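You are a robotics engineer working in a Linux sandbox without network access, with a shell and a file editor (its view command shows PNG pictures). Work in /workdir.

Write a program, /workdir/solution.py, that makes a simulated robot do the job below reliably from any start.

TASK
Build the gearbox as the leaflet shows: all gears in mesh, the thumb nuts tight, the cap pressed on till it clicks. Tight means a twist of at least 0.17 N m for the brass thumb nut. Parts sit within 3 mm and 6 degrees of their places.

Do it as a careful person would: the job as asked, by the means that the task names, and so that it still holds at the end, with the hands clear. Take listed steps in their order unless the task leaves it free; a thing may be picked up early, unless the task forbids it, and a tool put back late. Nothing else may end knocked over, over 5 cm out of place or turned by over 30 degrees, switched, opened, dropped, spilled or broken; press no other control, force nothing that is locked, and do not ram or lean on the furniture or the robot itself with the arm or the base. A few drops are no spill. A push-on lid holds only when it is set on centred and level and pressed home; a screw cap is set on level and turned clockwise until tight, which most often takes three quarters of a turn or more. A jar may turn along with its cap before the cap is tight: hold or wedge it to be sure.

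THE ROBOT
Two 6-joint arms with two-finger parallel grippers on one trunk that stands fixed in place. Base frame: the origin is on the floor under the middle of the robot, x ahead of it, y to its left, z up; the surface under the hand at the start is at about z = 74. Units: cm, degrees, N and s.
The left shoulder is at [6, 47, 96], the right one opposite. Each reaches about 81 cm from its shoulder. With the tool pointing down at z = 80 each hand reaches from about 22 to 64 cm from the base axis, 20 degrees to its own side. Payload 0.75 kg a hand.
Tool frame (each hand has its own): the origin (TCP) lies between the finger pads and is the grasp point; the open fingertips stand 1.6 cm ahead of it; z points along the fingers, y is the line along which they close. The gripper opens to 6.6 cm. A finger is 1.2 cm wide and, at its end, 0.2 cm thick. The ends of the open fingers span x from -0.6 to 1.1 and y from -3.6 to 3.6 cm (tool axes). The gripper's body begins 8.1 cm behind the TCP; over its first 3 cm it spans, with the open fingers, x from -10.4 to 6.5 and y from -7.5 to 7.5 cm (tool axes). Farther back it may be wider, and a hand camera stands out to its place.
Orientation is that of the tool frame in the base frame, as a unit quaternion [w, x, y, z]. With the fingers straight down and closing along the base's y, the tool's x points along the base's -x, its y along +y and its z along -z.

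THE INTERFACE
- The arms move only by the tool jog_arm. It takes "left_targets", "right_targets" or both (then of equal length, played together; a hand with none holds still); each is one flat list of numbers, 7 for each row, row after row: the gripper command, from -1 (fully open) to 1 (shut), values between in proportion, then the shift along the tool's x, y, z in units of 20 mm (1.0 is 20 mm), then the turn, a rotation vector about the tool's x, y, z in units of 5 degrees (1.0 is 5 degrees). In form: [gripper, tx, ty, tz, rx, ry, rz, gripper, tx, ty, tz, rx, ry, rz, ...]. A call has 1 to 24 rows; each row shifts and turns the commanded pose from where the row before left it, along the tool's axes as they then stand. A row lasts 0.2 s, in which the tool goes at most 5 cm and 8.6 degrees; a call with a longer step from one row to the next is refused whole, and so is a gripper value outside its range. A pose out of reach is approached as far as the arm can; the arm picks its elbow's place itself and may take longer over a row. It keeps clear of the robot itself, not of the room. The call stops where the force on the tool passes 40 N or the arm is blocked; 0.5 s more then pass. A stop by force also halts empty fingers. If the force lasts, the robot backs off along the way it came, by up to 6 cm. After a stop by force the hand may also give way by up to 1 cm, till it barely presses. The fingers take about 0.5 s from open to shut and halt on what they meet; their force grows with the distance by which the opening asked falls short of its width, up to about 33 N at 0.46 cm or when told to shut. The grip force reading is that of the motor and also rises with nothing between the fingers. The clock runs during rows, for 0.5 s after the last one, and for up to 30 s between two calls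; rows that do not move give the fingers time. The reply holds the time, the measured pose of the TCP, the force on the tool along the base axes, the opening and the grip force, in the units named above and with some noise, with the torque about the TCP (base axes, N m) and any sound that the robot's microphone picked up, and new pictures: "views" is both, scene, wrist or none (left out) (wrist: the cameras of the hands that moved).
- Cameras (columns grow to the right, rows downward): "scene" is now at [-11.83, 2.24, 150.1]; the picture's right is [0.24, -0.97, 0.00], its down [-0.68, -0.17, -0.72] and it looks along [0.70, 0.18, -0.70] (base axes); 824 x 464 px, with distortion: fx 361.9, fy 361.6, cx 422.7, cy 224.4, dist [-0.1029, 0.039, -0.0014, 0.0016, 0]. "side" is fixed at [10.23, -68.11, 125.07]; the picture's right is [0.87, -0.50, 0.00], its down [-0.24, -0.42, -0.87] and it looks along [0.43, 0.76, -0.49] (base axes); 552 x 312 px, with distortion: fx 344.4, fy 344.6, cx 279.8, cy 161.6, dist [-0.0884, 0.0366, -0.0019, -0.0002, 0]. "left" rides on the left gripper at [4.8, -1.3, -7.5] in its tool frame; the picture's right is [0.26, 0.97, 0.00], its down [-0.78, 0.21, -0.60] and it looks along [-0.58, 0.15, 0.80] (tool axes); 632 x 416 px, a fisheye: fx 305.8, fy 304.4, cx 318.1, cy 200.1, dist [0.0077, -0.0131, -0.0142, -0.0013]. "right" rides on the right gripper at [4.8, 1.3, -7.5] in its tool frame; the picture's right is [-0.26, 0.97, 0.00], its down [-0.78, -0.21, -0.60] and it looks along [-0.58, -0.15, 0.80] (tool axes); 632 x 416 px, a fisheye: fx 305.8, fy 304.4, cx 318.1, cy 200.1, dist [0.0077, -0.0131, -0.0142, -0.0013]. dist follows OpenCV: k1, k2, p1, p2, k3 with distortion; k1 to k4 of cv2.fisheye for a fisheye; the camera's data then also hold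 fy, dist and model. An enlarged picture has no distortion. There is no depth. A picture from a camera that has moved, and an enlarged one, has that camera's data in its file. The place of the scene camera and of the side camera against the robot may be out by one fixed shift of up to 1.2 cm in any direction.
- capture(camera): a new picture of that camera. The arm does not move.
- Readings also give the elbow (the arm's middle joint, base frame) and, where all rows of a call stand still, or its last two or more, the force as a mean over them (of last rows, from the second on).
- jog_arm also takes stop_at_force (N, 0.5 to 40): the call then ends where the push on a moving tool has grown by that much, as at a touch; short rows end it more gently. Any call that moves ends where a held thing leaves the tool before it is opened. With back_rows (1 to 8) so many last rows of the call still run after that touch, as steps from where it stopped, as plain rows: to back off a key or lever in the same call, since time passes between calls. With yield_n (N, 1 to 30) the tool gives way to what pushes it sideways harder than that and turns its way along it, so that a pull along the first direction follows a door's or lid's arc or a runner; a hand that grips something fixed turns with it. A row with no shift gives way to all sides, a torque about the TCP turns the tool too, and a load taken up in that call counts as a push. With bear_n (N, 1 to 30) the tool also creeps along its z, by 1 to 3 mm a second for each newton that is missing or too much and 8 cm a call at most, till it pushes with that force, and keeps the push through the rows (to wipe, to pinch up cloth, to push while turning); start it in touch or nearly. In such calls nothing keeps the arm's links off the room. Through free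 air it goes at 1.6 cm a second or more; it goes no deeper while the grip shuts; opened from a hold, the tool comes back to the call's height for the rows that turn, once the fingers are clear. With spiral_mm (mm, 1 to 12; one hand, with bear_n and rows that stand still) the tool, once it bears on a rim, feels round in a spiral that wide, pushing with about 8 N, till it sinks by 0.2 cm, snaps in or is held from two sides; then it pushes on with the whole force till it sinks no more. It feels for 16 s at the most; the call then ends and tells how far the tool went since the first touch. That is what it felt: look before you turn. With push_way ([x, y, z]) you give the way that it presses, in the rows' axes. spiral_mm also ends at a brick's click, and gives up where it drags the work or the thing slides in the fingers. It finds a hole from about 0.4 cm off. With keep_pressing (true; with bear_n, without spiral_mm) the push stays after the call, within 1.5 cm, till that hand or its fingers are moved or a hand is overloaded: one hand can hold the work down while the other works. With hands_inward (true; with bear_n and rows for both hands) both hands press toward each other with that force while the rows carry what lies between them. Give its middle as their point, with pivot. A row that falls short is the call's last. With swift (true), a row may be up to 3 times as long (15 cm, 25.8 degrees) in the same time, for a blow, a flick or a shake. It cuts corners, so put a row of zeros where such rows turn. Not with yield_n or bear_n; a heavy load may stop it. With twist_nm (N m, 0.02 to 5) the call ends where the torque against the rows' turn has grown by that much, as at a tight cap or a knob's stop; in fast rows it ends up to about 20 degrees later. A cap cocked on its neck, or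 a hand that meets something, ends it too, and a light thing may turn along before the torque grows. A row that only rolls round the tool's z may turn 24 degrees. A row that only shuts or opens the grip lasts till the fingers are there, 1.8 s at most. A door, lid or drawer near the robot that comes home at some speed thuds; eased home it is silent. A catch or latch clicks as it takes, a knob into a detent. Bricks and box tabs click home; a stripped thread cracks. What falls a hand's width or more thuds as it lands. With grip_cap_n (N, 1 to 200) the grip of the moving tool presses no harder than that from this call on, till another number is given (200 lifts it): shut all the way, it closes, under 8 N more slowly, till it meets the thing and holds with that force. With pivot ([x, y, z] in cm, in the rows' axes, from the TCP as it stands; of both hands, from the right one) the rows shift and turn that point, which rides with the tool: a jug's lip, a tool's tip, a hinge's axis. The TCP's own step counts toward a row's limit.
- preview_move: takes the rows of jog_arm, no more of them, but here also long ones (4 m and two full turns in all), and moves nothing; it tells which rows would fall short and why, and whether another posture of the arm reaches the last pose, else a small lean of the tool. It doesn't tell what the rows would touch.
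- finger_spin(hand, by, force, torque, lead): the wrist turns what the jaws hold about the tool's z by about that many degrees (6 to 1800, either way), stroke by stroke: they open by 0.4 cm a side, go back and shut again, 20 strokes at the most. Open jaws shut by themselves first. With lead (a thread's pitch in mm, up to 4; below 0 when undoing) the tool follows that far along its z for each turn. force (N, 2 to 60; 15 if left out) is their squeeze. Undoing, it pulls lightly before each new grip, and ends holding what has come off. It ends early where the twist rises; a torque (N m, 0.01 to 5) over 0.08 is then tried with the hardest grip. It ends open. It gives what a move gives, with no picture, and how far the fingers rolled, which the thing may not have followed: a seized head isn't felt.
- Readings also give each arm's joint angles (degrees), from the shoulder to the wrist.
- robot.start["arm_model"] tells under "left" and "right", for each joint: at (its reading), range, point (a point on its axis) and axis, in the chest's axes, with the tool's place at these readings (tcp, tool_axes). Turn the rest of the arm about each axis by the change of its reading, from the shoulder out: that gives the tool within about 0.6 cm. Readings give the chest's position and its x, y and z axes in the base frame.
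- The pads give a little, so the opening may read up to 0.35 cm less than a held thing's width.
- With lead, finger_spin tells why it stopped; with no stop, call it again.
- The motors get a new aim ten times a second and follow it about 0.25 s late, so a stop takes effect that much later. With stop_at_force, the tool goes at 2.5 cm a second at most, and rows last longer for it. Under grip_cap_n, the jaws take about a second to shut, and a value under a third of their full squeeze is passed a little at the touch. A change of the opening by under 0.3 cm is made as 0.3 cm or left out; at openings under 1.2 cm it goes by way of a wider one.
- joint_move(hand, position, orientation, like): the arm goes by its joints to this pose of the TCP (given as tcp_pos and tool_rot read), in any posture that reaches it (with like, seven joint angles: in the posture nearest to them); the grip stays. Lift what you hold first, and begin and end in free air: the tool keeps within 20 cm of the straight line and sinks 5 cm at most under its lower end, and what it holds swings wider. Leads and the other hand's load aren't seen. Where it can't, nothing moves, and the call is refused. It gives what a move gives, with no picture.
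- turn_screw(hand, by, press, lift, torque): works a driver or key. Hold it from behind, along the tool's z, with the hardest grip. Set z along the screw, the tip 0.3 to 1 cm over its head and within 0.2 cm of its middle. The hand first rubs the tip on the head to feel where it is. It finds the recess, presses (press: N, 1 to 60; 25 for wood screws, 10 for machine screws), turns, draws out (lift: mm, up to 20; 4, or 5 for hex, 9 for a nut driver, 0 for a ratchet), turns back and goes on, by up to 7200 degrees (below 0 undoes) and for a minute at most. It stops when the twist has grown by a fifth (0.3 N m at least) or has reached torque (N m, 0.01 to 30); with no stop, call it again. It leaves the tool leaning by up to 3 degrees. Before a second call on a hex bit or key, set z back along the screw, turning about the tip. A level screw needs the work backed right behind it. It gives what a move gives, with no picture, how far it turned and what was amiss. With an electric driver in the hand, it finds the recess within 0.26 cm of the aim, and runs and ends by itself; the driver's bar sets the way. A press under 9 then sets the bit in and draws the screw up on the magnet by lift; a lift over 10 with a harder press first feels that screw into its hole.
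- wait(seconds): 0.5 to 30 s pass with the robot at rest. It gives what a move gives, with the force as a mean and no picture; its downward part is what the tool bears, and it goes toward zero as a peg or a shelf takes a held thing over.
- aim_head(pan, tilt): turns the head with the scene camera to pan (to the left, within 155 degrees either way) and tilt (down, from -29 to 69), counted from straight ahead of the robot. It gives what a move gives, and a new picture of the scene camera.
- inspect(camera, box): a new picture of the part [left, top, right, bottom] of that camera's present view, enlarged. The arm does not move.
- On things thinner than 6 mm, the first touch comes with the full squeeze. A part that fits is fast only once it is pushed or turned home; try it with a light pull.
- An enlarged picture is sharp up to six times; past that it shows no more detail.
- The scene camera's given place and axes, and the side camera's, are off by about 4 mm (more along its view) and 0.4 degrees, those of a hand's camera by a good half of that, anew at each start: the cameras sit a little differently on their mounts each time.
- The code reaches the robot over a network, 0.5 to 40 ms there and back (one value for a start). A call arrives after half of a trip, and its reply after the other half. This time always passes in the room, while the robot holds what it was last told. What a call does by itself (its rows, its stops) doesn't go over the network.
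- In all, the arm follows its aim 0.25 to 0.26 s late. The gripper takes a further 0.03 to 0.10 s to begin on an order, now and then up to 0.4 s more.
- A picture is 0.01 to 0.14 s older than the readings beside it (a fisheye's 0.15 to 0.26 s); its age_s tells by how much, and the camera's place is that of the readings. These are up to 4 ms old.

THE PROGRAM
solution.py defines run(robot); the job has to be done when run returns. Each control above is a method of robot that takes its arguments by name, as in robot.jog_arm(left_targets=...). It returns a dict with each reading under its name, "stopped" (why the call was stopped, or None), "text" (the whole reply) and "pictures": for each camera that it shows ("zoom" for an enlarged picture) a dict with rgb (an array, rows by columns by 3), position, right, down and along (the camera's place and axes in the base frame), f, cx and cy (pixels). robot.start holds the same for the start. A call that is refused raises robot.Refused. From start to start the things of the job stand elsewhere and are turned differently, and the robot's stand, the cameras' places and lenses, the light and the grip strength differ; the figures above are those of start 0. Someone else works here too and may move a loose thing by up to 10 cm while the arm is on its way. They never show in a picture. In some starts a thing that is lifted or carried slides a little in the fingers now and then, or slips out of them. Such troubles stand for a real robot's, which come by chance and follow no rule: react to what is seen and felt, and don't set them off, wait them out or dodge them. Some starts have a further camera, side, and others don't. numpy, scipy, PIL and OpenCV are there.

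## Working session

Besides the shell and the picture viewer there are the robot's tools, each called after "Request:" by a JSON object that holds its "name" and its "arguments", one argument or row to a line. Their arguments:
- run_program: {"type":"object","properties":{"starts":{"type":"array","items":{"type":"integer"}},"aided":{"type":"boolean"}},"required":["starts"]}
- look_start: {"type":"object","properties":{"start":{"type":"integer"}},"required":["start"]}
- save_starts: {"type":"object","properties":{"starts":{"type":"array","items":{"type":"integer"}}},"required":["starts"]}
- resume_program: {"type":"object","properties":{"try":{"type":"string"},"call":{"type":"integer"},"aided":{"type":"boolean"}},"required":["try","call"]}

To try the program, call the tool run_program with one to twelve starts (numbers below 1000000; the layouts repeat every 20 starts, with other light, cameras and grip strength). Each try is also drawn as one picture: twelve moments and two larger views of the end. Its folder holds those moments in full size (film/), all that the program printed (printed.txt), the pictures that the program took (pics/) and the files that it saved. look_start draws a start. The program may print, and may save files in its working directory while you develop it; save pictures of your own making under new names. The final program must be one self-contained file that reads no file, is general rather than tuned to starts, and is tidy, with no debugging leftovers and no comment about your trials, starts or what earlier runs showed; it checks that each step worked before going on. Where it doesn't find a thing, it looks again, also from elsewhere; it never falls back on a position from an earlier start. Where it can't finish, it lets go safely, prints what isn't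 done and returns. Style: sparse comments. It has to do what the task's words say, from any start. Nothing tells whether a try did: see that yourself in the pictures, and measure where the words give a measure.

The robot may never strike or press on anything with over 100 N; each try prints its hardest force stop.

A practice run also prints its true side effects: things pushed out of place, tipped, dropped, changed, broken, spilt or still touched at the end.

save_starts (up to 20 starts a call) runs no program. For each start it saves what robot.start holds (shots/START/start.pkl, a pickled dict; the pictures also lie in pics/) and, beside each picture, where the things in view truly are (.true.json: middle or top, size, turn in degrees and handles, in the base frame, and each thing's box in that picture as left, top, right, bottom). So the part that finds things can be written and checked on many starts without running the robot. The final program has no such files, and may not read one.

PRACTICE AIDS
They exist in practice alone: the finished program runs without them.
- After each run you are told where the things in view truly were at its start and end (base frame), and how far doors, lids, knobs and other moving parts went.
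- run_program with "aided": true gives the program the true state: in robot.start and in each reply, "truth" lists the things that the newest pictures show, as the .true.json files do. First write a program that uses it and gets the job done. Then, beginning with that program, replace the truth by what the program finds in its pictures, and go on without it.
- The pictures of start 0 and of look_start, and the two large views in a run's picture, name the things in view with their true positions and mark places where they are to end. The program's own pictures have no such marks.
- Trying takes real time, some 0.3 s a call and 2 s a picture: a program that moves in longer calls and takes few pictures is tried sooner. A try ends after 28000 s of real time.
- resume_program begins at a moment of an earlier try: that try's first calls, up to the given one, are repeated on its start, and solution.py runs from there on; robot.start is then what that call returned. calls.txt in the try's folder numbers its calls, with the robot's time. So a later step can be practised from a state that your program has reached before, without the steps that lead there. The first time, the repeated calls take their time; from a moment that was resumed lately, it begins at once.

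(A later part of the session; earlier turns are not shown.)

```bash
cd /workdir && sed -n 1,520p solution.py
```

```text
"""Builds the planetary gearbox: bearings, ring, planets, sun, cover, thumb nuts, crank, cap.

Units are cm, degrees and N. A pose is a 4 x 4 matrix; a part's origin is the middle of its foot.
"""
from collections import namedtuple
from contextlib import suppress
from functools import lru_cache
from itertools import product

import cv2
import numpy as np
from scipy.spatial import ConvexHull, cKDTree
from scipy.spatial.transform import Rotation

X, Y, Z = np.eye(3)
TIP = 1.6
Fit = namedtuple('Fit', 'T support information')


def rot(v):
    return cv2.Rodrigues(np.radians(np.asarray(v, float)))[0]


def rotvec(R):
    return np.degrees(Rotation.from_matrix(R[:3, :3]).as_rotvec())


def pose(p=(0, 0, 0), R=None, yaw=0.0):
    T = np.eye(4)
    T[:3, :3] = rot(Z * yaw) if R is None else R
    T[:3, 3] = p
    return T


def inv(T):
    return pose(-T[:3, :3].T @ T[:3, 3], T[:3, :3].T)


def apply(T, P):
    return np.asarray(P, float) @ T[:3, :3].T + T[:3, 3]


def nudge(d):
    return pose(d[:3], rot(d[3:]))


def offset(T):
    return np.r_[T[:3, 3], rotvec(T)]


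def difference(A, B):
    """The shift and turn from B to A, along the base's axes."""
    return np.r_[A[:3, 3] - B[:3, 3], rotvec(A[:3, :3] @ B[:3, :3].T)]


def yaw_of(T):
    return np.degrees(np.arctan2(T[1, 0] - T[0, 1], T[0, 0] + T[1, 1]))


def tilt_of(T):
    return np.degrees(np.arccos(np.clip(T[2, 2], -1, 1)))


def wrap(a, period=360.0):
    return (a + period / 2) % period - period / 2


def heading(a):
    return np.array([np.cos(np.radians(a)), np.sin(np.radians(a)), 0.0])


def bearing_of(v):
    return np.degrees(np.arctan2(v[1], v[0]))


def norm(v):
    return float(np.linalg.norm(v))


def polar(r, a):
    a = np.radians(a)
    return np.stack([r * np.cos(a), r * np.sin(a)], -1)


def circle(r, centre=(0, 0), n=36):
    return polar(r, np.arange(n) * 360 / n) + centre[:2]


def box(x0, x1, y0, y1):
    return np.array([[x0, y0], [x1, y0], [x1, y1], [x0, y1]], float)


def repeated(points, n):
    return np.vstack([np.asarray(points, float) @ rot(Z * 360 * k / n)[:2, :2].T for k in range(n)])


def mirrored(half):
    """An outline's half at y <= 0, followed by its mirror image."""
    half = np.asarray(half, float)
    return np.vstack([half, half[::-1] * [1, -1]])


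class Layer:
    """Outlines (the first is the outer one) drawn out from z0 to z1.

    `edges` names those that show in pictures: top, bottom, sides."""
    CELL = 0.025

    def __init__(self, z0, z1, edges, *outlines):
        self.z0, self.z1, self.edges, self.outlines = z0, z1, edges, outlines
        self.corner = outlines[0].min(0) - 4 * self.CELL
        w, h = ((outlines[0].max(0) - self.corner) / self.CELL + 5).astype(int)
        grid = np.zeros((h, w), np.uint8)
        cv2.fillPoly(grid, [np.int32((o - self.corner) / self.CELL * 16) for o in outlines], 1, shift=4)
        self.grid = cv2.erode(grid, np.ones((3, 3), np.uint8)) > 0

    def hides(self, P, eye):
        d = eye - P
        dz = np.where(np.abs(d[:, 2]) < 1e-6, 1e-6, d[:, 2])
        a, b = (self.z0 + 0.015 - P[:, 2]) / dz, (self.z1 - 0.015 - P[:, 2]) / dz
        lo, hi = np.maximum(np.minimum(a, b), 0), np.minimum(np.maximum(a, b), 1)
        hidden = np.zeros(len(P), bool)
        k = np.nonzero(hi > lo)[0]
        t = lo[k, None] + (hi - lo)[k, None] * np.linspace(0, 1, 14)
        cell = np.rint((P[k, None, :2] + t[..., None] * d[k, None, :2] - self.corner) / self.CELL).astype(int)
        h, w = self.grid.shape
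        hidden[k] = self.grid[cell[..., 1].clip(0, h - 1), cell[..., 0].clip(0, w - 1)].any(1)
        return hidden


class Shape:
    """A rigid thing made of layers, with points and tangents along the edges of all but the first `blank` ones."""

    def __init__(self, step, *layers, blank=0):
        self.step, self.layers, self.drawn = step, layers, layers[blank:]
        self.height = max(layer.z1 for layer in layers)
        middle, self.radius = cv2.minEnclosingCircle(np.float32(np.vstack([layer.outlines[0] for layer in layers])))
        self.middle = np.r_[middle, 0]
        points, tangents = [np.zeros((0, 3))], [np.zeros((0, 3))]
        for layer in self.drawn:
            for outline in layer.outlines:
                d = np.roll(outline, -1, 0) - outline
                length = np.hypot(*d.T)
                n = np.maximum(1, np.rint(length / step)).astype(int)
                i = np.repeat(np.arange(len(outline)), n)
                share = (np.arange(len(i)) - np.repeat(np.cumsum(n) - n, n) + 0.5) / n[i]
                for letter, z in (('t', layer.z1), ('b', layer.z0)):
                    if letter in layer.edges:
                        points.append(np.c_[outline[i] + share[:, None] * d[i], np.full(len(i), z)])
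                        tangents.append(np.c_[d[i] / length[i, None], np.zeros(len(i))])
        self.points, self.tangents = np.vstack(points), np.vstack(tangents)

    def edges(self, eye):
        points, tangents = [self.points], [self.tangents]
        for layer in self.drawn:
            if 's' in layer.edges:
                outline = layer.outlines[0]
                d, e = np.roll(outline, -1, 0) - outline, eye[:2] - outline
                facing = d[:, 0] * e[:, 1] - d[:, 1] * e[:, 0] < 0
                n = max(2, int((layer.z1 - layer.z0) / self.step))
                z = layer.z0 + (layer.z1 - layer.z0) * (np.arange(n) + 0.5) / n
                for corner in outline[facing != np.roll(facing, 1)]:
                    points.append(np.c_[np.tile(corner, (n, 1)), z])
                    tangents.append(np.tile(Z, (n, 1)))
        return np.vstack(points), np.vstack(tangents)

    def hides(self, P, eye):
        hidden = np.zeros(len(P), bool)
        for layer in self.layers:
            hidden |= layer.hides(P, eye)
        return hidden


class Solid:
    """The convex hull of some corners."""

    def __init__(self, corners):
        self.corners, self.hull = np.asarray(corners, float), ConvexHull(corners)
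        self.planes = self.hull.equations

    def distance(self, P):
        return (P @ self.planes[:, :3].T + self.planes[:, 3]).max(1)

    def edges(self, eye):
        facing = self.planes[:, :3] @ eye + self.planes[:, 3] > 0
        ends = np.array([self.corners[np.delete(self.hull.simplices[i], k)] for i in np.nonzero(facing)[0]
                         for k in range(3) if not facing[self.hull.neighbors[i, k]]])
        d = ends[:, 1] - ends[:, 0]
        share = np.linspace(0.04, 0.96, 24)[:, None, None]
        return (ends[:, 0] + share * d).reshape(-1, 3), np.tile(d / np.linalg.norm(d, axis=1)[:, None], (24, 1))

    def hides(self, P, eye):
        return P[:, 2] < TIP - 3.5


def gear_layers():
    full = repeated(mirrored([(1.41, -0.24), (1.8, -0.235), (2.07, -0.065)]), 12)
    roof = repeated(mirrored([(1.41, -0.147), (1.8, -0.1), (2.07, -0.038)]), 12)
    return Layer(0.1, 1.0, 't', full), Layer(1.0, 1.2, 't', roof)


def base_shape():
    plate = repeated(polar(1.18, np.linspace(0, 90, 6)) + 6.105, 4)
    layers = [Layer(0.2, 1.2, 't', plate), Layer(1.2, 1.4, 'b', circle(7.155, n=120), circle(6.65, n=120)),
              Layer(1.4, 1.61, 't', circle(7.155, n=120), circle(6.78, n=120)),
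              Layer(0, 3.41, 'ts', box(-10.03, -9.18, -1.96, 1.96)), Layer(0, 1.2, '', box(-9.18, -7, -1.96, 1.96))]
    for p in PINS:
        layers += [Layer(1.2, 1.33, 't', circle(0.535, p, 14)), Layer(1.33, 2.5, 's', circle(0.38, p, 24)),
                   Layer(2.5, 2.75, 't', circle(0.265, p, 12))]
    for p in STUDS:
        layers += [Layer(1.2, 3.68, 'tbs', circle(0.645, p, 20)), Layer(3.68, 5.72, 's', circle(0.3, p, 24)),
                   Layer(5.72, 5.82, 't', circle(0.2, p, 12))]
    return Shape(0.25, *layers)


def bearing_shape():
    return Shape(0.12, Layer(0, 0.7, 'ts', circle(1.08), circle(0.445, n=18)),
                 Layer(0.69, 0.7, 't', circle(0.935), circle(0.62, n=24)))


def ring_shape():
    def teeth(root, tip):
        return repeated([(5.745, -root), (5.167, -tip), (5.167, tip), (5.745, root)], 36)
    return Shape(0.3, Layer(0, 0.95, '', circle(6.6, n=120), teeth(0.34, 0.1)),
                 Layer(0.95, 1.19, 't', circle(6.528, n=120), teeth(0.196, 0.063)))


def planet_shape():
    return Shape(0.16, *gear_layers(), Layer(1.2, 2.2, 'tbs', circle(1.104)),
                 Layer(2.2, 2.3, 't', circle(1.005), circle(0.448, n=18)))


def sun_shape():
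    return Shape(0.16, *gear_layers(), Layer(1.2, 5.4, 'tbs', circle(0.95)), Layer(5.4, 6.25, 'tbs', circle(0.75, n=6)),
                 Layer(6.25, 6.4, 't', circle(0.618, n=6)), Layer(6.4, 7.1, 'ts', circle(0.403, n=16)),
                 Layer(7.1, 7.2, 't', circle(0.302, n=16)))


def cover_shape():
    arm = np.vstack([polar(1.81, np.linspace(-55, -25.9, 4)), polar(1.112, np.linspace(-134.7, -45.3, 7)) + (4.2, 0),
                     [(6.6, -0.79)]])
    outline = repeated(mirrored(arm), 3)
    holes = [circle(0.341, p, 12) for p in polar(4.2, np.array([0, 120, 240]))]
    legs = [Layer(0, 1.31, 'bs', leg) for leg in repeated(box(5.82, 6.6, -0.79, 0.79), 3).reshape(3, 4, 2)]
    return Shape(0.25, Layer(1.31, 1.5, 'b', outline), Layer(1.5, 2.2, 't', outline, circle(1.03, n=24), *holes), *legs)


def nut_shape():
    return Shape(0.12, Layer(0.35, 1.45, 'bs', circle(1.15)), Layer(1.45, 1.6, 't', circle(1.045), circle(0.341, n=14)))


def crank_shape():
    arm = mirrored([(1.07, -0.74), (5.45, -0.74), (5.8, -0.364)])
    return Shape(0.2, Layer(0, 0.2, 'b', circle(1.303)), Layer(0.2, 0.95, 'ts', circle(1.303), circle(0.768, n=6)),
                 Layer(0, 0.89, 't', arm), Layer(1.6, 2.9, 's', circle(0.74, (5, 0), 24)),
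                 Layer(2.9, 3.29, 't', circle(0.507, (5, 0), 18)))


def cap_shape():
    return Shape(0.12, Layer(0, 1.21, 'tbs', circle(1.003)), Layer(1.21, 1.4, '', circle(0.3, n=8)))


def fallen_shapes():
    """The parts that topple easily, with the edges that show when they lie."""
    crank, cap, nut = (SHAPES[kind].layers for kind in ('crank', 'cap', 'nut'))
    return dict(sun=Shape(0.12, *SHAPES['sun'].layers, blank=2),
                crank=Shape(0.2, *crank, Layer(0, 0.01, 'b', crank[2].outlines[0]), Layer(0, 0.01, 'b', circle(0.768, n=6))),
                cap=Shape(0.12, cap[0], Layer(0, 0.01, 'b', circle(0.5, n=40)),
                          Layer(1.21, 1.375, 't', box(-0.5, 0.5, -0.02, 0.02))),
                nut=Shape(0.12, Layer(0, 0.01, 'b', circle(0.341, n=14)), Layer(0, 0.6, 'bs', circle(0.74)),
                          Layer(0.6, 1.45, 'bs', circle(1.19)), nut[1]))


def fingers(gap, length=4.5):
    """The two tapering fingers, from their tips back, in the tool's axes."""
    return [Solid([(x, side * (gap / 2 + y), TIP - h) for h in (0, length) for x in (-0.18 - 0.365 * h, 0.83 + 0.183 * h)
                   for y in (0.1 * h, 0.14 + 0.48 * h)]) for side in (1, -1)]


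def block(xs, ys, zs):
    return Solid([(x, y, z) for x in xs for y in ys for z in zs])


def knuckles(gap):
    """The fingers' thick roots."""
    return [Solid([(x, side * (gap / 2 + y), TIP - h) for h, xs, ys in (
        (4.5, (-1.85, 1.7), (0.45, 2.3)), (5.6, (-2.3, 2.0), (0.55, 2.6)), (6.6, (-2.7, 3.0), (0.65, 2.6)),
        (9.2, (-2.9, 3.0), (0.7, 2.6))) for x in xs for y in ys]) for side in (1, -1)]


PINS = np.vstack([(0, 0), polar(3.6, np.array([90, 210, 330]))])
STUDS = polar(4.2, np.array([30, 150, 270]))
SHAPES = dict(base=base_shape(), bearing=bearing_shape(), ring=ring_shape(), planet=planet_shape(), sun=sun_shape(),
              cover=cover_shape(), nut=nut_shape(), crank=crank_shape(), cap=cap_shape())
SHAFT = Shape(0.06, *SHAPES['sun'].layers[3:])
LANDMARKS = dict(SHAPES, **{kind: Shape(SHAPES[kind].step, *SHAPES[kind].layers, blank=blank)
                            for kind, blank in dict(ring=2, planet=3, sun=7, nut=1, crank=5, cap=2).items()})
PERIODS = dict(base=360, bearing=0, ring=10, planet=30, sun=60, cover=120, nut=0, crank=360, cap=0)
FALLEN = fallen_shapes()
# The turns about its x axis in which a part can lie, and the place and width at which it is taken then.
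Topple = namedtuple('Topple', 'tilts waist width')
TOPPLES = dict(sun=Topple((105,), 2.8 * Z, 1.9), nut=Topple((52, 90, 180), 1.05 * Z, 2.35),
               crank=Topple((-90, 90), (5, 0, 2.2), 1.48), cap=Topple((90, 180), 0.65 * Z, 2.0))
PALM = [block((-2.8, 3.3), (-7.5, 7.5), (-7.6, -11)), block((3.3, 6.5), (-2.3, 2.3), (-7.2, -10)),
        block((-11.5, 0), (-3, 3), (-9.8, -16)), block((-5, 5), (-5, 5), (-11, -24))]


def alone(kind):
    return [(SHAPES[kind], np.eye(4))]


def lying(kind, tilt):
    """The pose of a part that is turned about its x axis and touches the level 0, with its middle over the origin."""
    shape = FALLEN[kind]
    T = pose(R=rot(tilt * X)) @ pose(-shape.middle - Z * shape.height / 2)
    corners = [np.r_[p, z] for layer in shape.layers for p in layer.outlines[0] for z in (layer.z0, layer.z1)]
    return pose(-apply(T, corners)[:, 2].min() * Z) @ T


@lru_cache(None)
def hand_solids(gap):
    return fingers(gap) + knuckles(gap) + PALM


def best_of(fits):
    return max(fits, key=lambda fit: fit.support, default=Fit(np.eye(4), 0.0, np.zeros((6, 6))))


def camera_pose(picture):
    axes = np.column_stack([picture['right'], picture['down'], picture['along']])
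    return pose(picture['position'], Rotation.from_matrix(axes).as_matrix())


def enlarge(robot, camera, lens, middle, half):
    """An enlarged picture `half` to either side of `middle`, both given in the plane 1 cm before the camera."""
    size = np.array(lens['rgb'].shape[1::-1])
    ends = np.array([[middle[0] + k * half, middle[1], 1] for k in (-1, 1)])
    K = np.array([[lens['f'], 0, lens['cx']], [0, lens.get('fy', lens['f']), lens['cy']], [0, 0, 1.0]])
    if lens.get('model') == 'fisheye':
        uv = cv2.fisheye.distortPoints(ends[None, :, :2].copy(), K, np.array(lens['dist'], float))[0]
    else:
        uv = cv2.projectPoints(ends, np.zeros(3), np.zeros(3), K, np.array(lens.get('dist', np.zeros(5)), float))[0][:, 0]
    extent = np.array([np.clip(abs(uv[1, 0] - uv[0, 0]) / 2, 25, size[0] / 2), 6])
    centre = np.clip(uv.mean(0), extent, size - extent)
    return robot.inspect(camera=camera, box=np.r_[centre - extent, centre + extent].astype(int).tolist())['pictures']['zoom']


def panorama(robot, pan, tilt):
    """The whole work area in one large picture, pieced together from enlargements of the head camera."""
    lens = robot.aim_head(pan=pan, tilt=tilt)['pictures']['scene']
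    f, size = 1700.0, np.array([2100, 800])
    total, weight = np.zeros((*size[::-1], 3), np.float32), np.zeros((*size[::-1], 1), np.float32)
    for middle in [(x, y) for x in (0, -0.4, 0.4) for y in (-0.113, 0.113)]:
        tile = enlarge(robot, 'scene', lens, middle, 0.225)
        k = f / tile['f']
        M = np.array([[k, 0, size[0] / 2 - k * tile['cx']], [0, k, size[1] / 2 - k * tile['cy']]])
        share = np.minimum.outer(*[np.minimum(np.arange(n), np.arange(n)[::-1]) for n in tile['rgb'].shape[:2]])
        image = cv2.warpAffine(np.float32(tile['rgb']), M, size, flags=cv2.INTER_CUBIC, borderMode=cv2.BORDER_REPLICATE)
        share = cv2.warpAffine(np.float32(share), M, size)[..., None]
        total, weight = total + image * share, weight + share
    rgb = np.uint8((total / np.maximum(weight, 1e-3)).clip(0, 255))
    return View(rgb, f, size / 2, camera_pose(tile))


class View:
    """An enlarged (pinhole) picture and the pose of its camera."""

    def __init__(self, rgb, f, centre, T):
        self.rgb, self.f, self.centre, self.T = rgb, f, np.array(centre, float), T
        self.size = np.array(self.rgb.shape[1::-1])
        self.image = cv2.GaussianBlur(np.float32(self.rgb / 255.0) ** 0.75 * 255, (0, 0), 0.8)
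        self.masked = np.zeros(self.rgb.shape[:2], np.uint8)

    def crop(self, point, radius):
        uv, half = self.project(point), radius * self.f / norm(point - self.T[:3, 3]) + 20
        lo = np.clip(uv - half, 0, self.size - 16).astype(int)
        hi = np.clip(uv + half, lo + 16, self.size).astype(int)
        return View(self.rgb[lo[1]:hi[1], lo[0]:hi[0]], self.f, self.centre - lo, self.T)

    def project(self, P):
        Q = apply(inv(self.T), P)
        return self.centre + self.f * Q[..., :2] / np.maximum(Q[..., 2:], 0.5)

    def on_level(self, uv, z):
        ray = self.T[:3, :3] @ np.r_[(np.asarray(uv) - self.centre) / self.f, 1]
        return self.T[:3, 3] + ray * (z - self.T[2, 3]) / ray[2]

    def cover(self, solids, T, margin):
        """Leaves out what lies behind these solids."""
        for solid in solids:
            outline = cv2.convexHull(np.int32(self.project(apply(T, solid.corners)).clip(-9000, 9000)))
            cv2.fillPoly(self.masked, [outline], 1)
            cv2.polylines(self.masked, [outline], True, 1, int(2 * margin * self.f / 10) + 1)

    def shows(self, uv, margin=4):
        ok = ((uv > margin) & (uv < self.size - 1 - margin)).all(1)
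        cell = np.rint(uv[ok]).astype(int)
        ok[ok] = self.masked[cell[:, 1], cell[:, 0]] == 0
        return ok

    def visible(self, parts, T, others=()):
        """Edge points and tangents, in the frame T, of `parts` (shape, pose in T) that the camera sees."""
        eye = apply(inv(T), self.T[:3, 3])
        found = []
        for shape, S in parts:
            P, D = shape.edges(apply(inv(S), eye))
            found.append(np.c_[apply(S, P), D @ S[:3, :3].T])
        found = np.vstack(found)
        found = found[self.shows(self.project(apply(T, found[:, :3])))]
        for shape, S in list(parts) + [(shape, inv(T) @ W) for shape, W in others]:
            found = found[~shape.hides(apply(inv(S), found[:, :3]), apply(inv(S), eye))]
        return found[:, :3], found[:, 3:]

    def normals(self, P, D, T):
        uv = self.project(apply(T, P))
        d = self.project(apply(T, P + 0.01 * D)) - uv
        return uv, d[:, ::-1] * [1, -1] / (np.hypot(*d.T)[:, None] + 1e-9)

    def profiles(self, uv, normal, reach):
        """Colour contrast across each edge point, from -reach to reach pixels."""
        line = uv[:, None] + np.arange(-reach - 1, reach + 2)[None, :, None] * normal[:, None]
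        along = (normal[:, ::-1] * [1, -1])[:, None]
        colour = sum(cv2.remap(self.image, np.float32(line + k * along), None, cv2.INTER_LINEAR,
                               borderMode=cv2.BORDER_REPLICATE) for k in (-1.5, 0, 1.5)) / 3
        return np.linalg.norm(colour[:, 2:] - colour[:, :-2], axis=2) / 2

    def nearest_edges(self, uv, normal, reach):
        g = self.profiles(uv, normal, reach + 1)
        left, mid, right = g[:, :-2], g[:, 1:-1], g[:, 2:]
        place = np.arange(-reach, reach + 1) + ((left - right) / np.minimum(2 * (left - 2 * mid + right), -1e-6)).clip(-1, 1)
        strength = (mid >= left) * (mid > right) * mid ** 2 / (mid ** 2 + 6 ** 2)
        best = np.argmax(strength * np.exp(-(place / reach) ** 2 * 1.5), 1)
        rows = np.arange(len(uv))
        return place[rows, best], strength[rows, best]

    def edge_maps(self, blur):
        """For eight directions, how near each pixel is to a sharp edge facing that way."""
        gx, gy = cv2.Sobel(self.image, -1, 1, 0) / 8, cv2.Sobel(self.image, -1, 0, 1) / 8
        xx, xy, yy = (gx * gx).sum(2), (gx * gy).sum(2), (gy * gy).sum(2)
        power, angle = xx + yy, np.arctan2(2 * xy, xx - yy)
        strength = power / (power + 7 ** 2) * (self.masked == 0)
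        maps = []
        for k in range(8):
            m = np.float32(strength * np.maximum(np.cos(angle - k * np.pi / 4), 0) ** 2)
            m = cv2.dilate(m, np.ones((blur, blur), np.uint8))
            maps.append(cv2.GaussianBlur(m, (0, 0), blur / 2) - 0.5 * cv2.blur(m, (6 * blur + 1, 6 * blur + 1)))
        return np.array(maps)

    def search(self, parts, guesses, reach, others=(), level=False, keep=3):
        """The best poses found by sliding each guess up to `reach` cm across the picture."""
        scale = self.f / norm(guesses[0][:3, 3] - self.T[:3, 3])
        stride = int(np.clip(round(reach * scale / 18), 2, 4))
        maps = self.edge_maps(stride + 1 | 1)
        span = int(reach * scale / stride + 1)
        pad = span * stride + 2
        maps = np.pad(maps, ((0, 0), (pad, pad), (pad, pad)))
        ranked = []
        for T in guesses:
            P, D = self.visible(parts, T, others)
            if len(P) < 12:
                continue
            uv, normal = self.normals(P, D, T)
            facing = np.rint(np.arctan2(normal[:, 1], normal[:, 0]) / np.pi * 8).astype(int) % 8
            score = np.zeros((2 * span + 1, 2 * span + 1), np.float32)
            for k, (u, v) in zip(facing, np.rint(uv).astype(int) + 2):
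                score += maps[k, v:v + 2 * span * stride + 1:stride, u:u + 2 * span * stride + 1:stride]
            score /= len(P) + 10
            middle = apply(T, P.mean(0))
            for _ in range(2):
                v, u = np.unravel_index(score.argmax(), score.shape)
                shift = (np.array([u, v]) - span) * stride
                if level:
                    move = pose(self.on_level(self.project(middle) + shift, middle[2]) - middle)
                else:
                    move = self.T @ nudge(np.degrees([0, 0, 0, -shift[1], shift[0], 0]) / self.f) @ inv(self.T)
                ranked.append((score[v, u], move @ T))
                score[max(v - 2, 0):v + 3, max(u - 2, 0):u + 3] = -1
        return [T for _, T in sorted(ranked, key=lambda item: -item[0])[:keep]]

    def refine(self, parts, T, sigma, others=(), prior=None, reaches=(9, 6, 4, 3, 2)):
        """Fits the edges to the picture, held to `prior` by `sigma`. The support is the share of edges found."""
        prior = T if prior is None else prior
        stiffness = np.diag(1 / np.asarray(sigma, float) ** 2)
        for i, reach in enumerate(reaches):
            if i % 2 == 0:
                P, D = self.visible(parts, T, others)
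            if len(P) < 12:
                return Fit(T, 0.0, np.zeros((6, 6)))
            uv, normal = self.normals(P, D, T)
            miss, strength = self.nearest_edges(uv, normal, reach)
            J = np.column_stack([((self.project(apply(T @ nudge(e), P)) - uv) * normal).sum(1) * 1e3
                                 for e in np.eye(6) * 1e-3])
            away, step = offset(inv(prior) @ T), np.zeros(6)
            for _ in range(4):
                w = strength / (1 + ((miss - J @ step) / (0.25 * reach)) ** 2) ** 2 * 40 / max(len(P), 120)
                step = np.linalg.solve(J.T @ (J * w[:, None]) + stiffness, J.T @ (w * miss) - stiffness @ away)
            T = T @ nudge(step)
        return Fit(T, np.sum(strength * np.exp(-(miss - J @ step) ** 2 / 1.5)) / (len(P) + 5), J.T @ (J * w[:, None]))

    def locate_fallen(self, kind, point, reach, tilts):
        """The tilt and the fit of a part that lies in one of these ways on the table near `point`."""
        fits = {}
        for tilt in tilts:
            rest = lying(kind, tilt) @ pose(yaw=-tilt / 14 * (kind == 'crank'))
            guesses = [pose(point, yaw=a) @ rest for a in range(0, 360 if tilt % 180 else PERIODS[kind] or 1, 6)]
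            sigma = [0.4, 0.4, 0.4, 4, 4, 5 if PERIODS[kind] else 0.01]
            parts = [(FALLEN[kind], np.eye(4))] if tilt else alone(kind)
            fits[tilt] = self.locate(parts, guesses, reach, sigma, level=True, keep=8)
        return max(fits.items(), key=lambda item: item[1].support - 0.06 * (item[0] == 0))

    def locate(self, parts, guesses, reach, sigma, others=(), level=False, keep=3):
        return best_of(self.refine(parts, T, sigma, others) for T in self.search(parts, guesses, reach, others, level, keep))


class Setback(Exception):
    """A step went wrong and has to be tried afresh."""


def tool_down(yaw, lean=0.0):
    """The tool's axes with the camera looking along `yaw` and the fingers leaning that way."""
```

```bash
cd /workdir && sed -n 520,990p solution.py
```

```text
    """The tool's axes with the camera looking along `yaw` and the fingers leaning that way."""
    return rot(Z * yaw) @ rot(-Y * lean) @ np.diag([-1.0, 1, -1])


def between(A, B, share):
    return pose(A[:3, 3] + share * (B[:3, 3] - A[:3, 3]), A[:3, :3] @ rot(share * rotvec(inv(A) @ B)))


class Chain:
    """The kinematics of one arm's six moving joints."""
    JOINTS = [0, 1, 3, 4, 5, 6]

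    def __init__(self, model, chest):
        self.zero = np.array(model['at'])[self.JOINTS]
        self.range = np.array(model['range'])[self.JOINTS]
        self.points = np.array(model['point'])[self.JOINTS] + chest
        self.axes = np.array([a / np.linalg.norm(a) for a in np.array(model['axis'])[self.JOINTS]])
        self.tool = pose(np.array(model['tcp']) + chest, Rotation.from_matrix(np.array(model['tool_axes']).T).as_matrix())
        self.shoulder = self.points[1]
        self.length = norm(self.points[2] - self.points[1]) + norm(self.points[4] - self.points[2])
        self.hand = norm(self.tool[:3, 3] - self.points[4])
        self.hand_of_roll = np.sign(self.axes[5] @ self.tool[:3, 2])

    def forward(self, q):
        """The tool's pose, its Jacobian and the places of the joints."""
        R, t, axes, points = np.eye(3), np.zeros(3), [], []
        for axis, point, angle in zip(self.axes, self.points, q - self.zero):
            axes.append(R @ axis)
            points.append(R @ point + t)
            R = R @ rot(axis * angle)
            t = points[-1] - R @ point
        T, axes, points = pose(t, R) @ self.tool, np.array(axes), np.array(points)
        return T, np.vstack([np.radians(np.cross(axes, T[:3, 3] - points)).T, axes.T]), points

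    def inverse(self, goal, q):
        for _ in range(40):
            T, J, _ = self.forward(q)
            step = np.linalg.solve(J.T @ J + 1e-5 * np.eye(6), J.T @ difference(goal, T))
            q = q + step * min(1, 15 / (np.abs(step).max() + 1e-9))
            if np.abs(step).max() < 1e-3:
                break
        return q

    def stretch(self, T):
        """How far the wrist is from the shoulder with the tool at T."""
        return norm(T[:3, 3] - self.hand * T[:3, 2] - self.shoulder)

    def wrist(self, T):
        """Roughly how far the wrist is swivelled, bent and rolled with the tool at T."""
        d = T[:3, 3] - self.hand * T[:3, 2] - self.shoulder
        side = heading(bearing_of(d) + 90)
        forearm = rot(side * np.degrees(np.arccos(min(norm(d) / self.length, 1)))) @ d / norm(d)
        hinge = np.cross(forearm, T[:3, 2])
        hinge /= norm(hinge) + 1e-9
        return np.degrees(np.arccos([hinge @ side, forearm @ T[:3, 2], hinge @ T[:3, 1]]))


class Arm:
    """One arm, steered in joint space against the slack that friction gives each joint."""
    STIFFNESS = np.array([3.75, 3.75, 5.4, 1.5, 1.5, 0.25])
    DRIFT = 0.04

    def __init__(self, robot, side):
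        self.robot, self.side = robot, side
        self.chain = Chain(robot.start['arm_model'][side], np.array(robot.start['chest position']))
        self.error = np.zeros(15)
        self.slack = np.array([[-0.15, -1.5, -0.3, -0.25, -0.35, -0.25], [0.15, 0.4, 0.45, 0.25, 0.15, 0.25]])
        self.grip, self.held, self.partner, self.clicks = -1.0, None, None, 0
        self.read(robot.start)
        self.lens = robot.start['pictures'][side]
        self.mount = inv(self.told) @ camera_pose(self.lens)
        self.command = self.q.copy()
        self.sent = self.chain.forward(self.q)[0]

    def read(self, reply):
        self.reply = reply
        self.clicks += any(sound in reply.get('text', '') for sound in ('click', 'snap'))
        self.gap = reply[self.side + '_finger_gap']
        w, x, y, z = reply[self.side + '_tool_rot']
        self.told = pose(reply[self.side + '_tcp_pos'], Rotation.from_quat([x, y, z, w]).as_matrix())
        q = np.array(reply[self.side + '_joint angles'])[Chain.JOINTS]
        T, J, _ = self.chain.forward(q)
        weight = np.repeat([100, 20], 3)
        self.q = q + np.linalg.lstsq(np.vstack([J * weight[:, None], 25 * np.eye(6)]),
                                     np.r_[difference(self.told, T) * weight, np.zeros(6)], rcond=None)[0]

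    @property
    def tool(self):
        return pose(self.error[12:]) @ self.chain.forward(self.q + self.error[:6])[0]

    def camera(self, q, error):
        return pose(error[12:]) @ self.chain.forward(q + error[:6])[0] @ nudge(error[6:12]) @ self.mount

    def look(self, point, radius):
        """An enlarged picture of everything within `radius` of `point`."""
        self.send([self.command])
        T = self.camera(self.q, self.error)
        p = apply(inv(T), point)
        picture = enlarge(self.robot, self.side, self.lens, p / p[2], radius * norm(p) / p[2] ** 2)
        view = View(picture['rgb'], picture['f'], (picture['cx'], picture['cy']), T)
        view.cover(hand_solids(round(self.gap, 1))[:4], self.tool, 0.12)
        return view

    def azimuth(self, p):
        return bearing_of(p - self.chain.shoulder)

    def distance(self, p):
        return np.linalg.norm(p[..., :2] - self.chain.shoulder[:2], axis=-1)

    def slope(self, p):
        """The way that the shoulder alone raises the point p, for each cm of height."""
        return Z + heading(self.azimuth(p)) * (self.chain.shoulder[2] - p[2]) / self.distance(p)

    def stretch(self, T):
        return self.chain.stretch(pose(-self.error[12:]) @ T)

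    def open(self, gap):
        self.grip = float(np.clip(1 - gap / 3.3, -1, 1))
        self.send([self.command])

    def shut(self):
        self.grip = 1.0
        self.send([self.command] * 2)

    def joints_for(self, T, near):
        return self.chain.inverse(pose(-self.error[12:]) @ T, near + self.error[:6]) - self.error[:6]

    def jog(self, rows, **stops):
        """Plays rows. After a stop both arms are commanded to stay where they are."""
        reply = self.robot.jog_arm(views='none', **{self.side + '_targets': np.ravel(rows).tolist()}, **stops)
        self.read(reply)
        if reply['stopped'] or 'out of reach' in reply['text']:
            for arm in [self, self.partner][:2 if reply['stopped'] else 1]:
                arm.read(reply)
                arm.command = arm.q + arm.slack.mean(0)
                arm.sent = arm.chain.forward(arm.command)[0]
            raise Setback(reply['stopped'] or 'the arm fell short')

    def send(self, commands):
        rows = []
        for q in commands:
            goal, start = self.chain.forward(q)[0], self.sent
            d = offset(inv(start) @ goal)
            count = int(max(norm(d[:3]) / 4.9, norm(d[3:]) / 8.5)) + 1
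            for k in range(count):
                T = between(start, goal, (k + 1) / count)
                rows.append(np.r_[self.grip, offset(inv(self.sent) @ T) / np.repeat([2, 5], 3)])
                self.sent = T
        self.command = np.array(commands[-1])
        for k in range(0, len(rows), 24):
            self.jog(rows[k:k + 24])

    def follow(self, path, gain=0.4):
        """Runs through joint targets, leading each joint by its slack, and learns that slack."""
        command, last, run, commands = self.command, self.q, np.zeros(6), []
        for q in path:
            step = np.where(np.abs(q - last) > 0.08, q - last, 0)
            run = np.where(step * run < 0, 0, run) + step
            command = np.where(step != 0, q + np.where(step > 0, self.slack[1], self.slack[0]), command)
            last = last + step
            commands.append(command)
        self.send(commands)
        for side, sign in enumerate((-1, 1)):
            self.slack[side] += (run * sign > 0.2) * gain * (command - self.q - self.slack[side])

    def move(self, *goals, pace=3.5):
        path, q, start = [], self.q, self.tool
        for goal in goals:
            d = offset(inv(start) @ goal)
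            count = int(max(norm(d[:3]) / pace, norm(d[3:]) / 7.5)) + 1
            for k in range(count):
                q = self.joints_for(between(start, goal, (k + 1) / count), q)
                path.append(q)
            start = goal
        self.follow(path)

    def shift(self, d, rows=1):
        goal = pose(d) @ self.sent
        self.send([self.chain.inverse(between(self.sent, goal, (k + 1) / rows), self.command) for k in range(rows)])

    def jump(self, T):
        q = self.joints_for(T, self.q)
        T = self.chain.forward(q)[0]
        x, y, z, w = Rotation.from_matrix(T[:3, :3]).as_quat()
        self.read(self.robot.joint_move(hand=self.side, position=T[:3, 3].tolist(), orientation=[w, x, y, z],
                                        like=np.insert(q, 2, 0).tolist()))
        self.command, self.sent = q, T

    def give(self):
        """How far the tool yields upward to each newton."""
        return np.degrees(self.chain.forward(self.q)[1][2] ** 2 / self.STIFFNESS).sum() / 100

    def miss(self, point, target):
        """How far beside `target` the shoulder joint alone would lower `point` of the tool, and its height over it."""
        T, J, _ = self.chain.forward(self.q + self.error[:6])
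        way = J[:3, 1] + np.cross(np.radians(J[3:, 1]), T[:3, :3] @ point)
        d = target - apply(self.tool, point)
        return d - way * d[2] / way[2], -d[2]

    def line_up(self, goal, point, tolerance, height=1.1):
        """Brings `point` of the tool to rest over the place that it has with the tool at `goal`."""
        target = apply(goal, point) - self.DRIFT * heading(self.azimuth(apply(goal, point)))
        slope = self.slope(target)
        hover = pose(height * slope) @ goal
        for _ in range(4):
            if self.miss(point, target)[1] < height + 0.8:
                self.move(pose(1.5 * Z) @ hover, pace=1.5)
            self.move(hover, pace=min(1.5, 15 * self.give()))
            for count in range(16):
                miss, over = self.miss(point, target)
                if over < 0.06:
                    break
                if over > height + 0.6:
                    self.shift(miss - (over - height) * slope)
                elif norm(miss) < tolerance + 0.006 * count:
                    return
                else:
                    self.shift(miss * min(1, 0.5 + 0.04 / norm(miss)))
            height += 0.2
        raise Setback('the hand does not come to rest in line')

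    def over(self, goal, point):
        return (apply(self.tool, point) - apply(goal, point))[2]

    def beside(self, goal, point):
        return norm((apply(self.tool, point) - apply(goal, point))[:2])

    def dip(self, goal, point, spare, beyond):
        """Lowers `point` to within `spare` of its height at `goal` by the shoulder alone, which keeps it in line."""
        middle, play = self.slack.mean(0), 0.2 * np.ptp(self.slack, axis=0)
        command = self.q + np.clip(self.command - self.q, middle - play, middle + play)
        command[1], drop = self.command[1], -self.chain.forward(self.q)[1][2, 1]
        for _ in range(5):
            over = self.over(goal, point)
            if over < spare:
                break
            most = self.q[1] + self.slack[1, 1] + (over + beyond) / drop + 1.0
            step = min(max(over + beyond, 0.3) / drop, max(most - command[1], 0.1))
            rows = max(int(step * drop / self.give() / 9), 1)
            self.send([command + np.eye(6)[1] * step * (k + 1) / rows for k in range(rows)])
            command[1] += step
        return self.over(goal, point)

    def push(self, goal, point, force):
        """Shifts `point` toward its place at `goal`, with each joint wound up for a plumb push of `force` on top."""
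        q = self.joints_for(pose(apply(goal, point) - apply(self.tool, point)) @ self.tool, self.q)
        share = np.clip((q - self.q) / 0.4, -1, 1)
        share[1] = 1
        torque = np.degrees(self.chain.forward(q)[1][2]) / 100 * force
        command = q + self.slack.mean(0) + np.ptp(self.slack, axis=0) / 2 * share - torque / self.STIFFNESS
        self.send(np.linspace(self.command, command, 3)[1:])

    def lower(self, goal, point, force, stride=0.6, stray=1.0):
        """Goes straight down to `goal` or to a click, pushing up to `force` on what resists. Gives how far short it ends."""
        push, step, short, clicks = 0.0, stride, self.over(goal, point), self.clicks
        for _ in range(24):
            if short < 0.08 or self.beside(goal, point) > stray or self.clicks > clicks:
                break
            self.push(pose(max(short - step, -0.1) * Z) @ goal, point, push)
            before, short = short, self.over(goal, point)
            step = stride if before - short > min(0.25, stride / 2) else 0.1
            if before - short < 0.1:
                if push >= force or self.reply[self.side + '_contact_force'][2] > 34:
                    break
                push = min(push + 3, force)
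        return short

    def relax(self):
        self.send(np.linspace(self.command, self.q + self.slack.mean(0), 3)[1:])

    def rise(self, height):
        self.move(pose(1.2 * Z) @ self.tool, pose(height * Z) @ self.tool, pace=1.5)

    def roll_rows(self, angle, step=23.9):
        """Rows that turn the last joint alone to `angle`, clockwise as seen along the fingers."""
        turn = angle - self.command[5] * self.chain.hand_of_roll
        count = int(abs(turn) / step) + 1
        self.sent = self.sent @ pose(yaw=turn)
        self.command = np.r_[self.command[:5], angle * self.chain.hand_of_roll]
        return [[self.grip, 0, 0, 0, 0, 0, turn / count / 5]] * count

    def regrip(self, angle, gap):
        """Opens, rolls to `angle` and shuts."""
        self.grip, still = 1 - gap / 3.3, [0] * 6
        self.jog([[self.grip] + still] + self.roll_rows(angle) + [[self.grip] + still, [1.0] + still])
        self.grip = 1.0

    def creep(self, turn):
        """Rolls on a little and gives the torque."""
        self.jog(self.roll_rows(self.command[5] * self.chain.hand_of_roll + turn))
        return self.reply[self.side + '_wrist_torque'][2]


def opened(mask, rows, columns):
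    return cv2.morphologyEx(np.uint8(mask), cv2.MORPH_OPEN, np.ones((rows, columns), np.uint8))


class Chart:
    """A picture of the table redrawn as seen from straight above."""
    CELL, CORNER, SIZE = 0.25, np.array([18.0, -60.0]), (230, 480)
    # hue and its tolerance, least and most saturation, least and most brightness against the table
    TINTS = dict(base=(0, 180, 0, 0.2, 0.3, 0.92), ring=(222, 22, 0.25, 1, 0.3, 9), cover=(0, 180, 0, 0.18, 1.0, 9),
                 sun=(44, 14, 0.62, 1, 0.3, 9), planet=(19, 12, 0.4, 1, 0.3, 9), crank=(0, 14, 0.25, 1, 0.5, 9),
                 bearing=(0, 16, 0.27, 1, 0.55, 9), cap=(130, 40, 0.2, 1, 0.3, 9), nut=(39, 16, 0.66, 1, 0.3, 9))

    def __init__(self, view, table):
        self.view, self.table = view, table
        self.cells = np.moveaxis(np.indices(self.SIZE), 0, -1) * self.CELL + self.CORNER
        self.smooth = cv2.GaussianBlur(view.rgb, (0, 0), 1.0)
        self.wood = np.median(self.colours(0)[60:160, 160:360].reshape(-1, 3), 0)
        self.leaflet = self.behind_leaflets()
        bare = self.tinted(0, 38, 13, 0.11, 0.62, 0.5, 1.25) | self.tinted(0, 0, 180, 0, 0.2, 0.93, 1.25)
        labels = cv2.connectedComponents(opened(bare & ~self.leaflet, 5, 5), connectivity=4)[1]
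        self.bare = labels == np.bincount(labels[60:160, 160:360].ravel(), minlength=2)[1:].argmax() + 1

    def colours(self, height):
        uv = self.view.project(np.dstack([self.cells, np.full(self.SIZE, self.table + height)]))
        return cv2.remap(self.smooth, np.float32(uv), None, cv2.INTER_LINEAR)

    def tinted(self, height, hue, tolerance, pale, vivid, dark, bright):
        balanced = np.float32(self.colours(height) / self.wood * (1, 0.89, 0.71))
        h, s, v = cv2.split(cv2.cvtColor(balanced, cv2.COLOR_RGB2HSV))
        return (np.abs(wrap(h - hue)) <= tolerance) & (s >= pale) & (s <= vivid) & (v > dark) & (v < bright)

    def behind_leaflets(self):
        """The cells beyond the long thin shadows at the leaflets' feet."""
        dark = np.uint8(self.tinted(0, 0, 180, 0, 1, 0.01, 0.45) & (self.cells[..., 0] > 48))
        lines = cv2.HoughLinesP(dark - opened(dark, 8, 8), 1, np.pi / 360, 60, minLineLength=72, maxLineGap=5)
        feet = np.zeros(self.SIZE, np.uint8)
        for u0, v0, u1, v1 in [] if lines is None else lines.reshape(-1, 4):
            if abs(v1 - v0) < 0.2 * abs(u1 - u0):
                more = np.array([u1 - u0, v1 - v0]) / np.hypot(u1 - u0, v1 - v0) * 30
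                cv2.line(feet, np.int32((u0, v0) - more).tolist(), np.int32((u1, v1) + more).tolist(), 1)
        return np.maximum.accumulate(feet) > 0

    def at(self, grid, points):
        cell = np.rint((points - self.CORNER) / self.CELL).astype(int).clip(0, np.array(self.SIZE) - 1)
        return grid[cell[..., 0], cell[..., 1]]

    def raster(self, outlines, margin):
        mask = np.zeros(self.SIZE, np.uint8)
        for outline in filter(len, outlines):
            hull = cv2.convexHull(np.int32((np.asarray(outline)[:, :2] - self.CORNER)[:, ::-1] / self.CELL))
            cv2.fillPoly(mask, [hull], 1)
            cv2.polylines(mask, [hull], True, 1, int(2 * margin / self.CELL) + 1)
        return mask > 0

    def clutter(self, known, area):
        """Points on the highest things that would fit the patches which no `known` points explain."""
        eye = self.view.T[:3, 3]
        shadows = [np.vstack([P, eye + (P - eye) * (self.table - eye[2]) / (P[:, 2:] - eye[2])]) for P in known]
        patch = opened(~self.bare & ~self.leaflet & ~self.raster(shadows, 1.3) & area, 7, 7)
        points, standing = [np.zeros((0, 3))], patch > 0
        for height in np.arange(1, 16, 2.0):
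            k = (eye[2] - self.table) / (eye[2] - self.table - height)
            cell = np.float32((eye[:2] + (self.cells - eye[:2]) * k - self.CORNER) / self.CELL)
            standing &= cv2.remap(patch, cell[..., 1], cell[..., 0], cv2.INTER_NEAREST) > 0
            cells = self.cells[::4, ::4][standing[::4, ::4]]
            points.append(np.c_[cells, np.full(len(cells), self.table + height + 0.5)])
        feet = self.cells[:, ::6][np.diff(self.leaflet[:, ::6], axis=0, prepend=False)]
        points += [np.c_[feet + (0.35 * height, 0), np.full(len(feet), self.table + height)] for height in range(1, 30, 2)]
        return np.vstack(points)

    def candidates(self, kind, foot, taken):
        """Middles of the patches that have the part's colour and size, the likeliest first."""
        shape = SHAPES[kind]
        mask = np.float32(self.tinted(foot + min(shape.height, 1.2), *self.TINTS[kind]))
        n = int((1.3 * shape.radius + 1) / self.CELL)
        r = np.hypot(*np.indices((2 * n + 1, 2 * n + 1)) - n) / n
        score = cv2.GaussianBlur(cv2.filter2D(mask, -1, (1 - 2 * r ** 2) * (r < 1) / n ** 2), (0, 0), 1.5)
        peaks = (score == cv2.dilate(score, np.ones((n | 1, n | 1), np.uint8))) & (score > 0.02)
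        rim = (r > 0.75) & (r < 1)
        peaks &= (cv2.filter2D(np.float32(self.bare), -1, rim / rim.sum()) > (0.08 if foot else 0.4)) & ~self.leaflet
        for centre, radius in taken:
            peaks &= np.linalg.norm(self.cells - centre[:2], axis=2) > radius
        ranked = sorted(zip(self.cells[peaks], score[peaks]), key=lambda peak: -peak[1])
        return [(np.r_[p, self.table + foot], s) for p, s in ranked]

    def find(self, kind, count, foot=0.0, taken=(), tilts=()):
        """Poses of up to `count` parts of one kind, upright or lying at these tilts, outside the circles `taken`."""
        shape, period, fits, found = SHAPES[kind], PERIODS[kind], [], []
        reach, sure = (2.2, 0.68) if shape.radius > 2 else (1.2, 0.78)
        for p, tint in self.candidates(kind, foot, taken)[:2 * count + 5]:
            guesses = [pose(p, yaw=a) @ pose(-shape.middle) for a in np.arange(0, max(period, 1), min(6, period / 4) or 1)]
            view = self.view.crop(p + Z * shape.height / 2, shape.radius + shape.height / 2 + 2.5)
            sigma = [1, 1, 1 if kind == 'base' else 0.01, 0.3, 0.3, 5 if period else 0.01]
            fit = view.locate(alone(kind), guesses, reach, sigma, level=True)
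            if tilts and tint > 0.11:
                _, fallen = view.locate_fallen(kind, p, reach, tilts)
                fit = fallen if fallen.support > max(fit.support + 0.06, sure - min(tint / 2, 0.2)) else fit
            fits.append((fit.support + 0.3 * min(tint, 0.5), fit.T))
        for quality, T in sorted(fits, key=lambda fit: -fit[0]):
            if quality > 0.55 and all(norm(T[:3, 3] - other[:3, 3]) > 1.5 for other in found):
                found.append(T)
        return found[:count]


class Rig:
    """A Kalman filter over both arms' joint and camera errors and the pose of the gearbox base."""
    SPREAD = np.array([1.2, 0.5, 0.5, 3.3, 2.2, 3.5, 0.2, 0.2, 0.2, 0.3, 0.3, 0.3, 0.5, 0.4, 0.15])

    def __init__(self, arms, base):
        self.arms = arms
        self.state = np.r_[np.zeros(30), base[:3, 3], yaw_of(base)]
        self.covariance = np.diag(np.r_[self.SPREAD, self.SPREAD, 1, 1, 1, 1] ** 2)
        self.random = np.random.default_rng(0)

    def errors(self, arm, state):
        return state[15 * self.arms.index(arm):][:15]

    @property
    def base(self):
        return pose(self.state[30:33], yaw=self.state[33])

    def loosen(self, shift, turn):
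        self.covariance[30:, 30:] += np.diag([shift, shift, 0, turn]) ** 2

    def update(self, predict, measured, information):
        noise = np.linalg.inv(information + 1e-3 * np.eye(6)) + np.diag(np.repeat([0.02, 0.06], 3) ** 2)
        x, back = self.state, inv(measured)
        for _ in range(4):
            miss = offset(back @ predict(x))
            H = np.column_stack([(offset(back @ predict(x + e)) - miss) * 100 for e in np.eye(34) / 100])
            gain = self.covariance @ H.T @ np.linalg.inv(H @ self.covariance @ H.T + noise)
            x = self.state - gain @ (miss + H @ (self.state - x))
        self.state, self.covariance = x, self.covariance - gain @ H @ self.covariance
        self.covariance = (self.covariance + self.covariance.T) / 2
        for arm in self.arms:
            arm.error = self.errors(arm, x)

    def see_base(self, arm, view, parts, others=()):
        """Finds the base with `parts` on it in a hand camera's picture and learns from it."""
        def predict(x):
            return inv(arm.camera(arm.q, self.errors(arm, x))) @ pose(x[30:33], yaw=x[33])

        expected = view.T @ predict(self.state)
        guesses = [view.T @ predict(x) for x in self.random.multivariate_normal(self.state, self.covariance, 200)]
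        shift, turn = np.std([offset(inv(expected) @ T) for T in guesses], 0).reshape(2, 3).max(1)
        guesses = [expected] + guesses[:int(6 * turn ** 2)]
        sigma = np.repeat([0.3 + shift, 1 + turn], 3)
        reaches = (14, 12, 9, 9, 6, 4, 3, 2) if turn > 1 else (9, 6, 4, 3, 2)
        fits = [view.refine(parts, T, sigma, others, reaches=reaches)
                for T in view.search(parts, guesses, min(0.6 + 2 * shift, 4), others, keep=8 if turn > 1 else 2)]
        fit = best_of(fits)
        if 0.15 < fit.support < 0.5:
            turned = [fit.T @ pose(yaw=a) for a in range(-30, 31, 3)]
            other = best_of(view.refine(parts, T, sigma, others) for T in turned)
            fit = other if other.support > fit.support + 0.06 else fit
        if fit.support < 0.33:
            return None
        self.update(predict, inv(view.T) @ fit.T, fit.information)
        view.T = arm.camera(arm.q, arm.error)
        return fit.support

    def see_fingers(self, arm, view):
        parts = [(finger, np.eye(4)) for finger in fingers(arm.gap)]
        view.masked[:] = 0
        fit = view.locate(parts, [arm.tool], 0.8, np.repeat([0.3, 0.5], 3))
        if fit.support > 0.4:
            self.update(lambda x: inv(nudge(self.errors(arm, x)[6:12]) @ arm.mount), inv(view.T) @ fit.T, fit.information)


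COUNTS = dict(ring=1, cover=1, sun=1, crank=1, planet=3, bearing=4, cap=1, nut=3)
WIDTHS = dict(bearing=2.2, ring=1.43, planet=2.2, sun=1.9, cover=1.58, nut=2.35, crank=2.6, cap=2.0)
PINCH = np.array([0.3, 0, TIP])
TABLE, PEDESTAL = 74.0, 1.2
HEAD_AIMS = ((0, 55), (14, 50), (-14, 50))
LEANS = (0, 7, 14, 20, 25, 30)
PLATFORM = np.array([(x, y, z + 4 * (abs(y) > 38)) for y in np.arange(-60, 60, 1.5)
                     for x, z in ((17.6, 79), (17.6, 81), (17.6, 83.4), (15.6, 83.4), (13, 83.4), (10, 83.4))])
Plan = namedtuple('Plan', 'cost arm hand width target')
```

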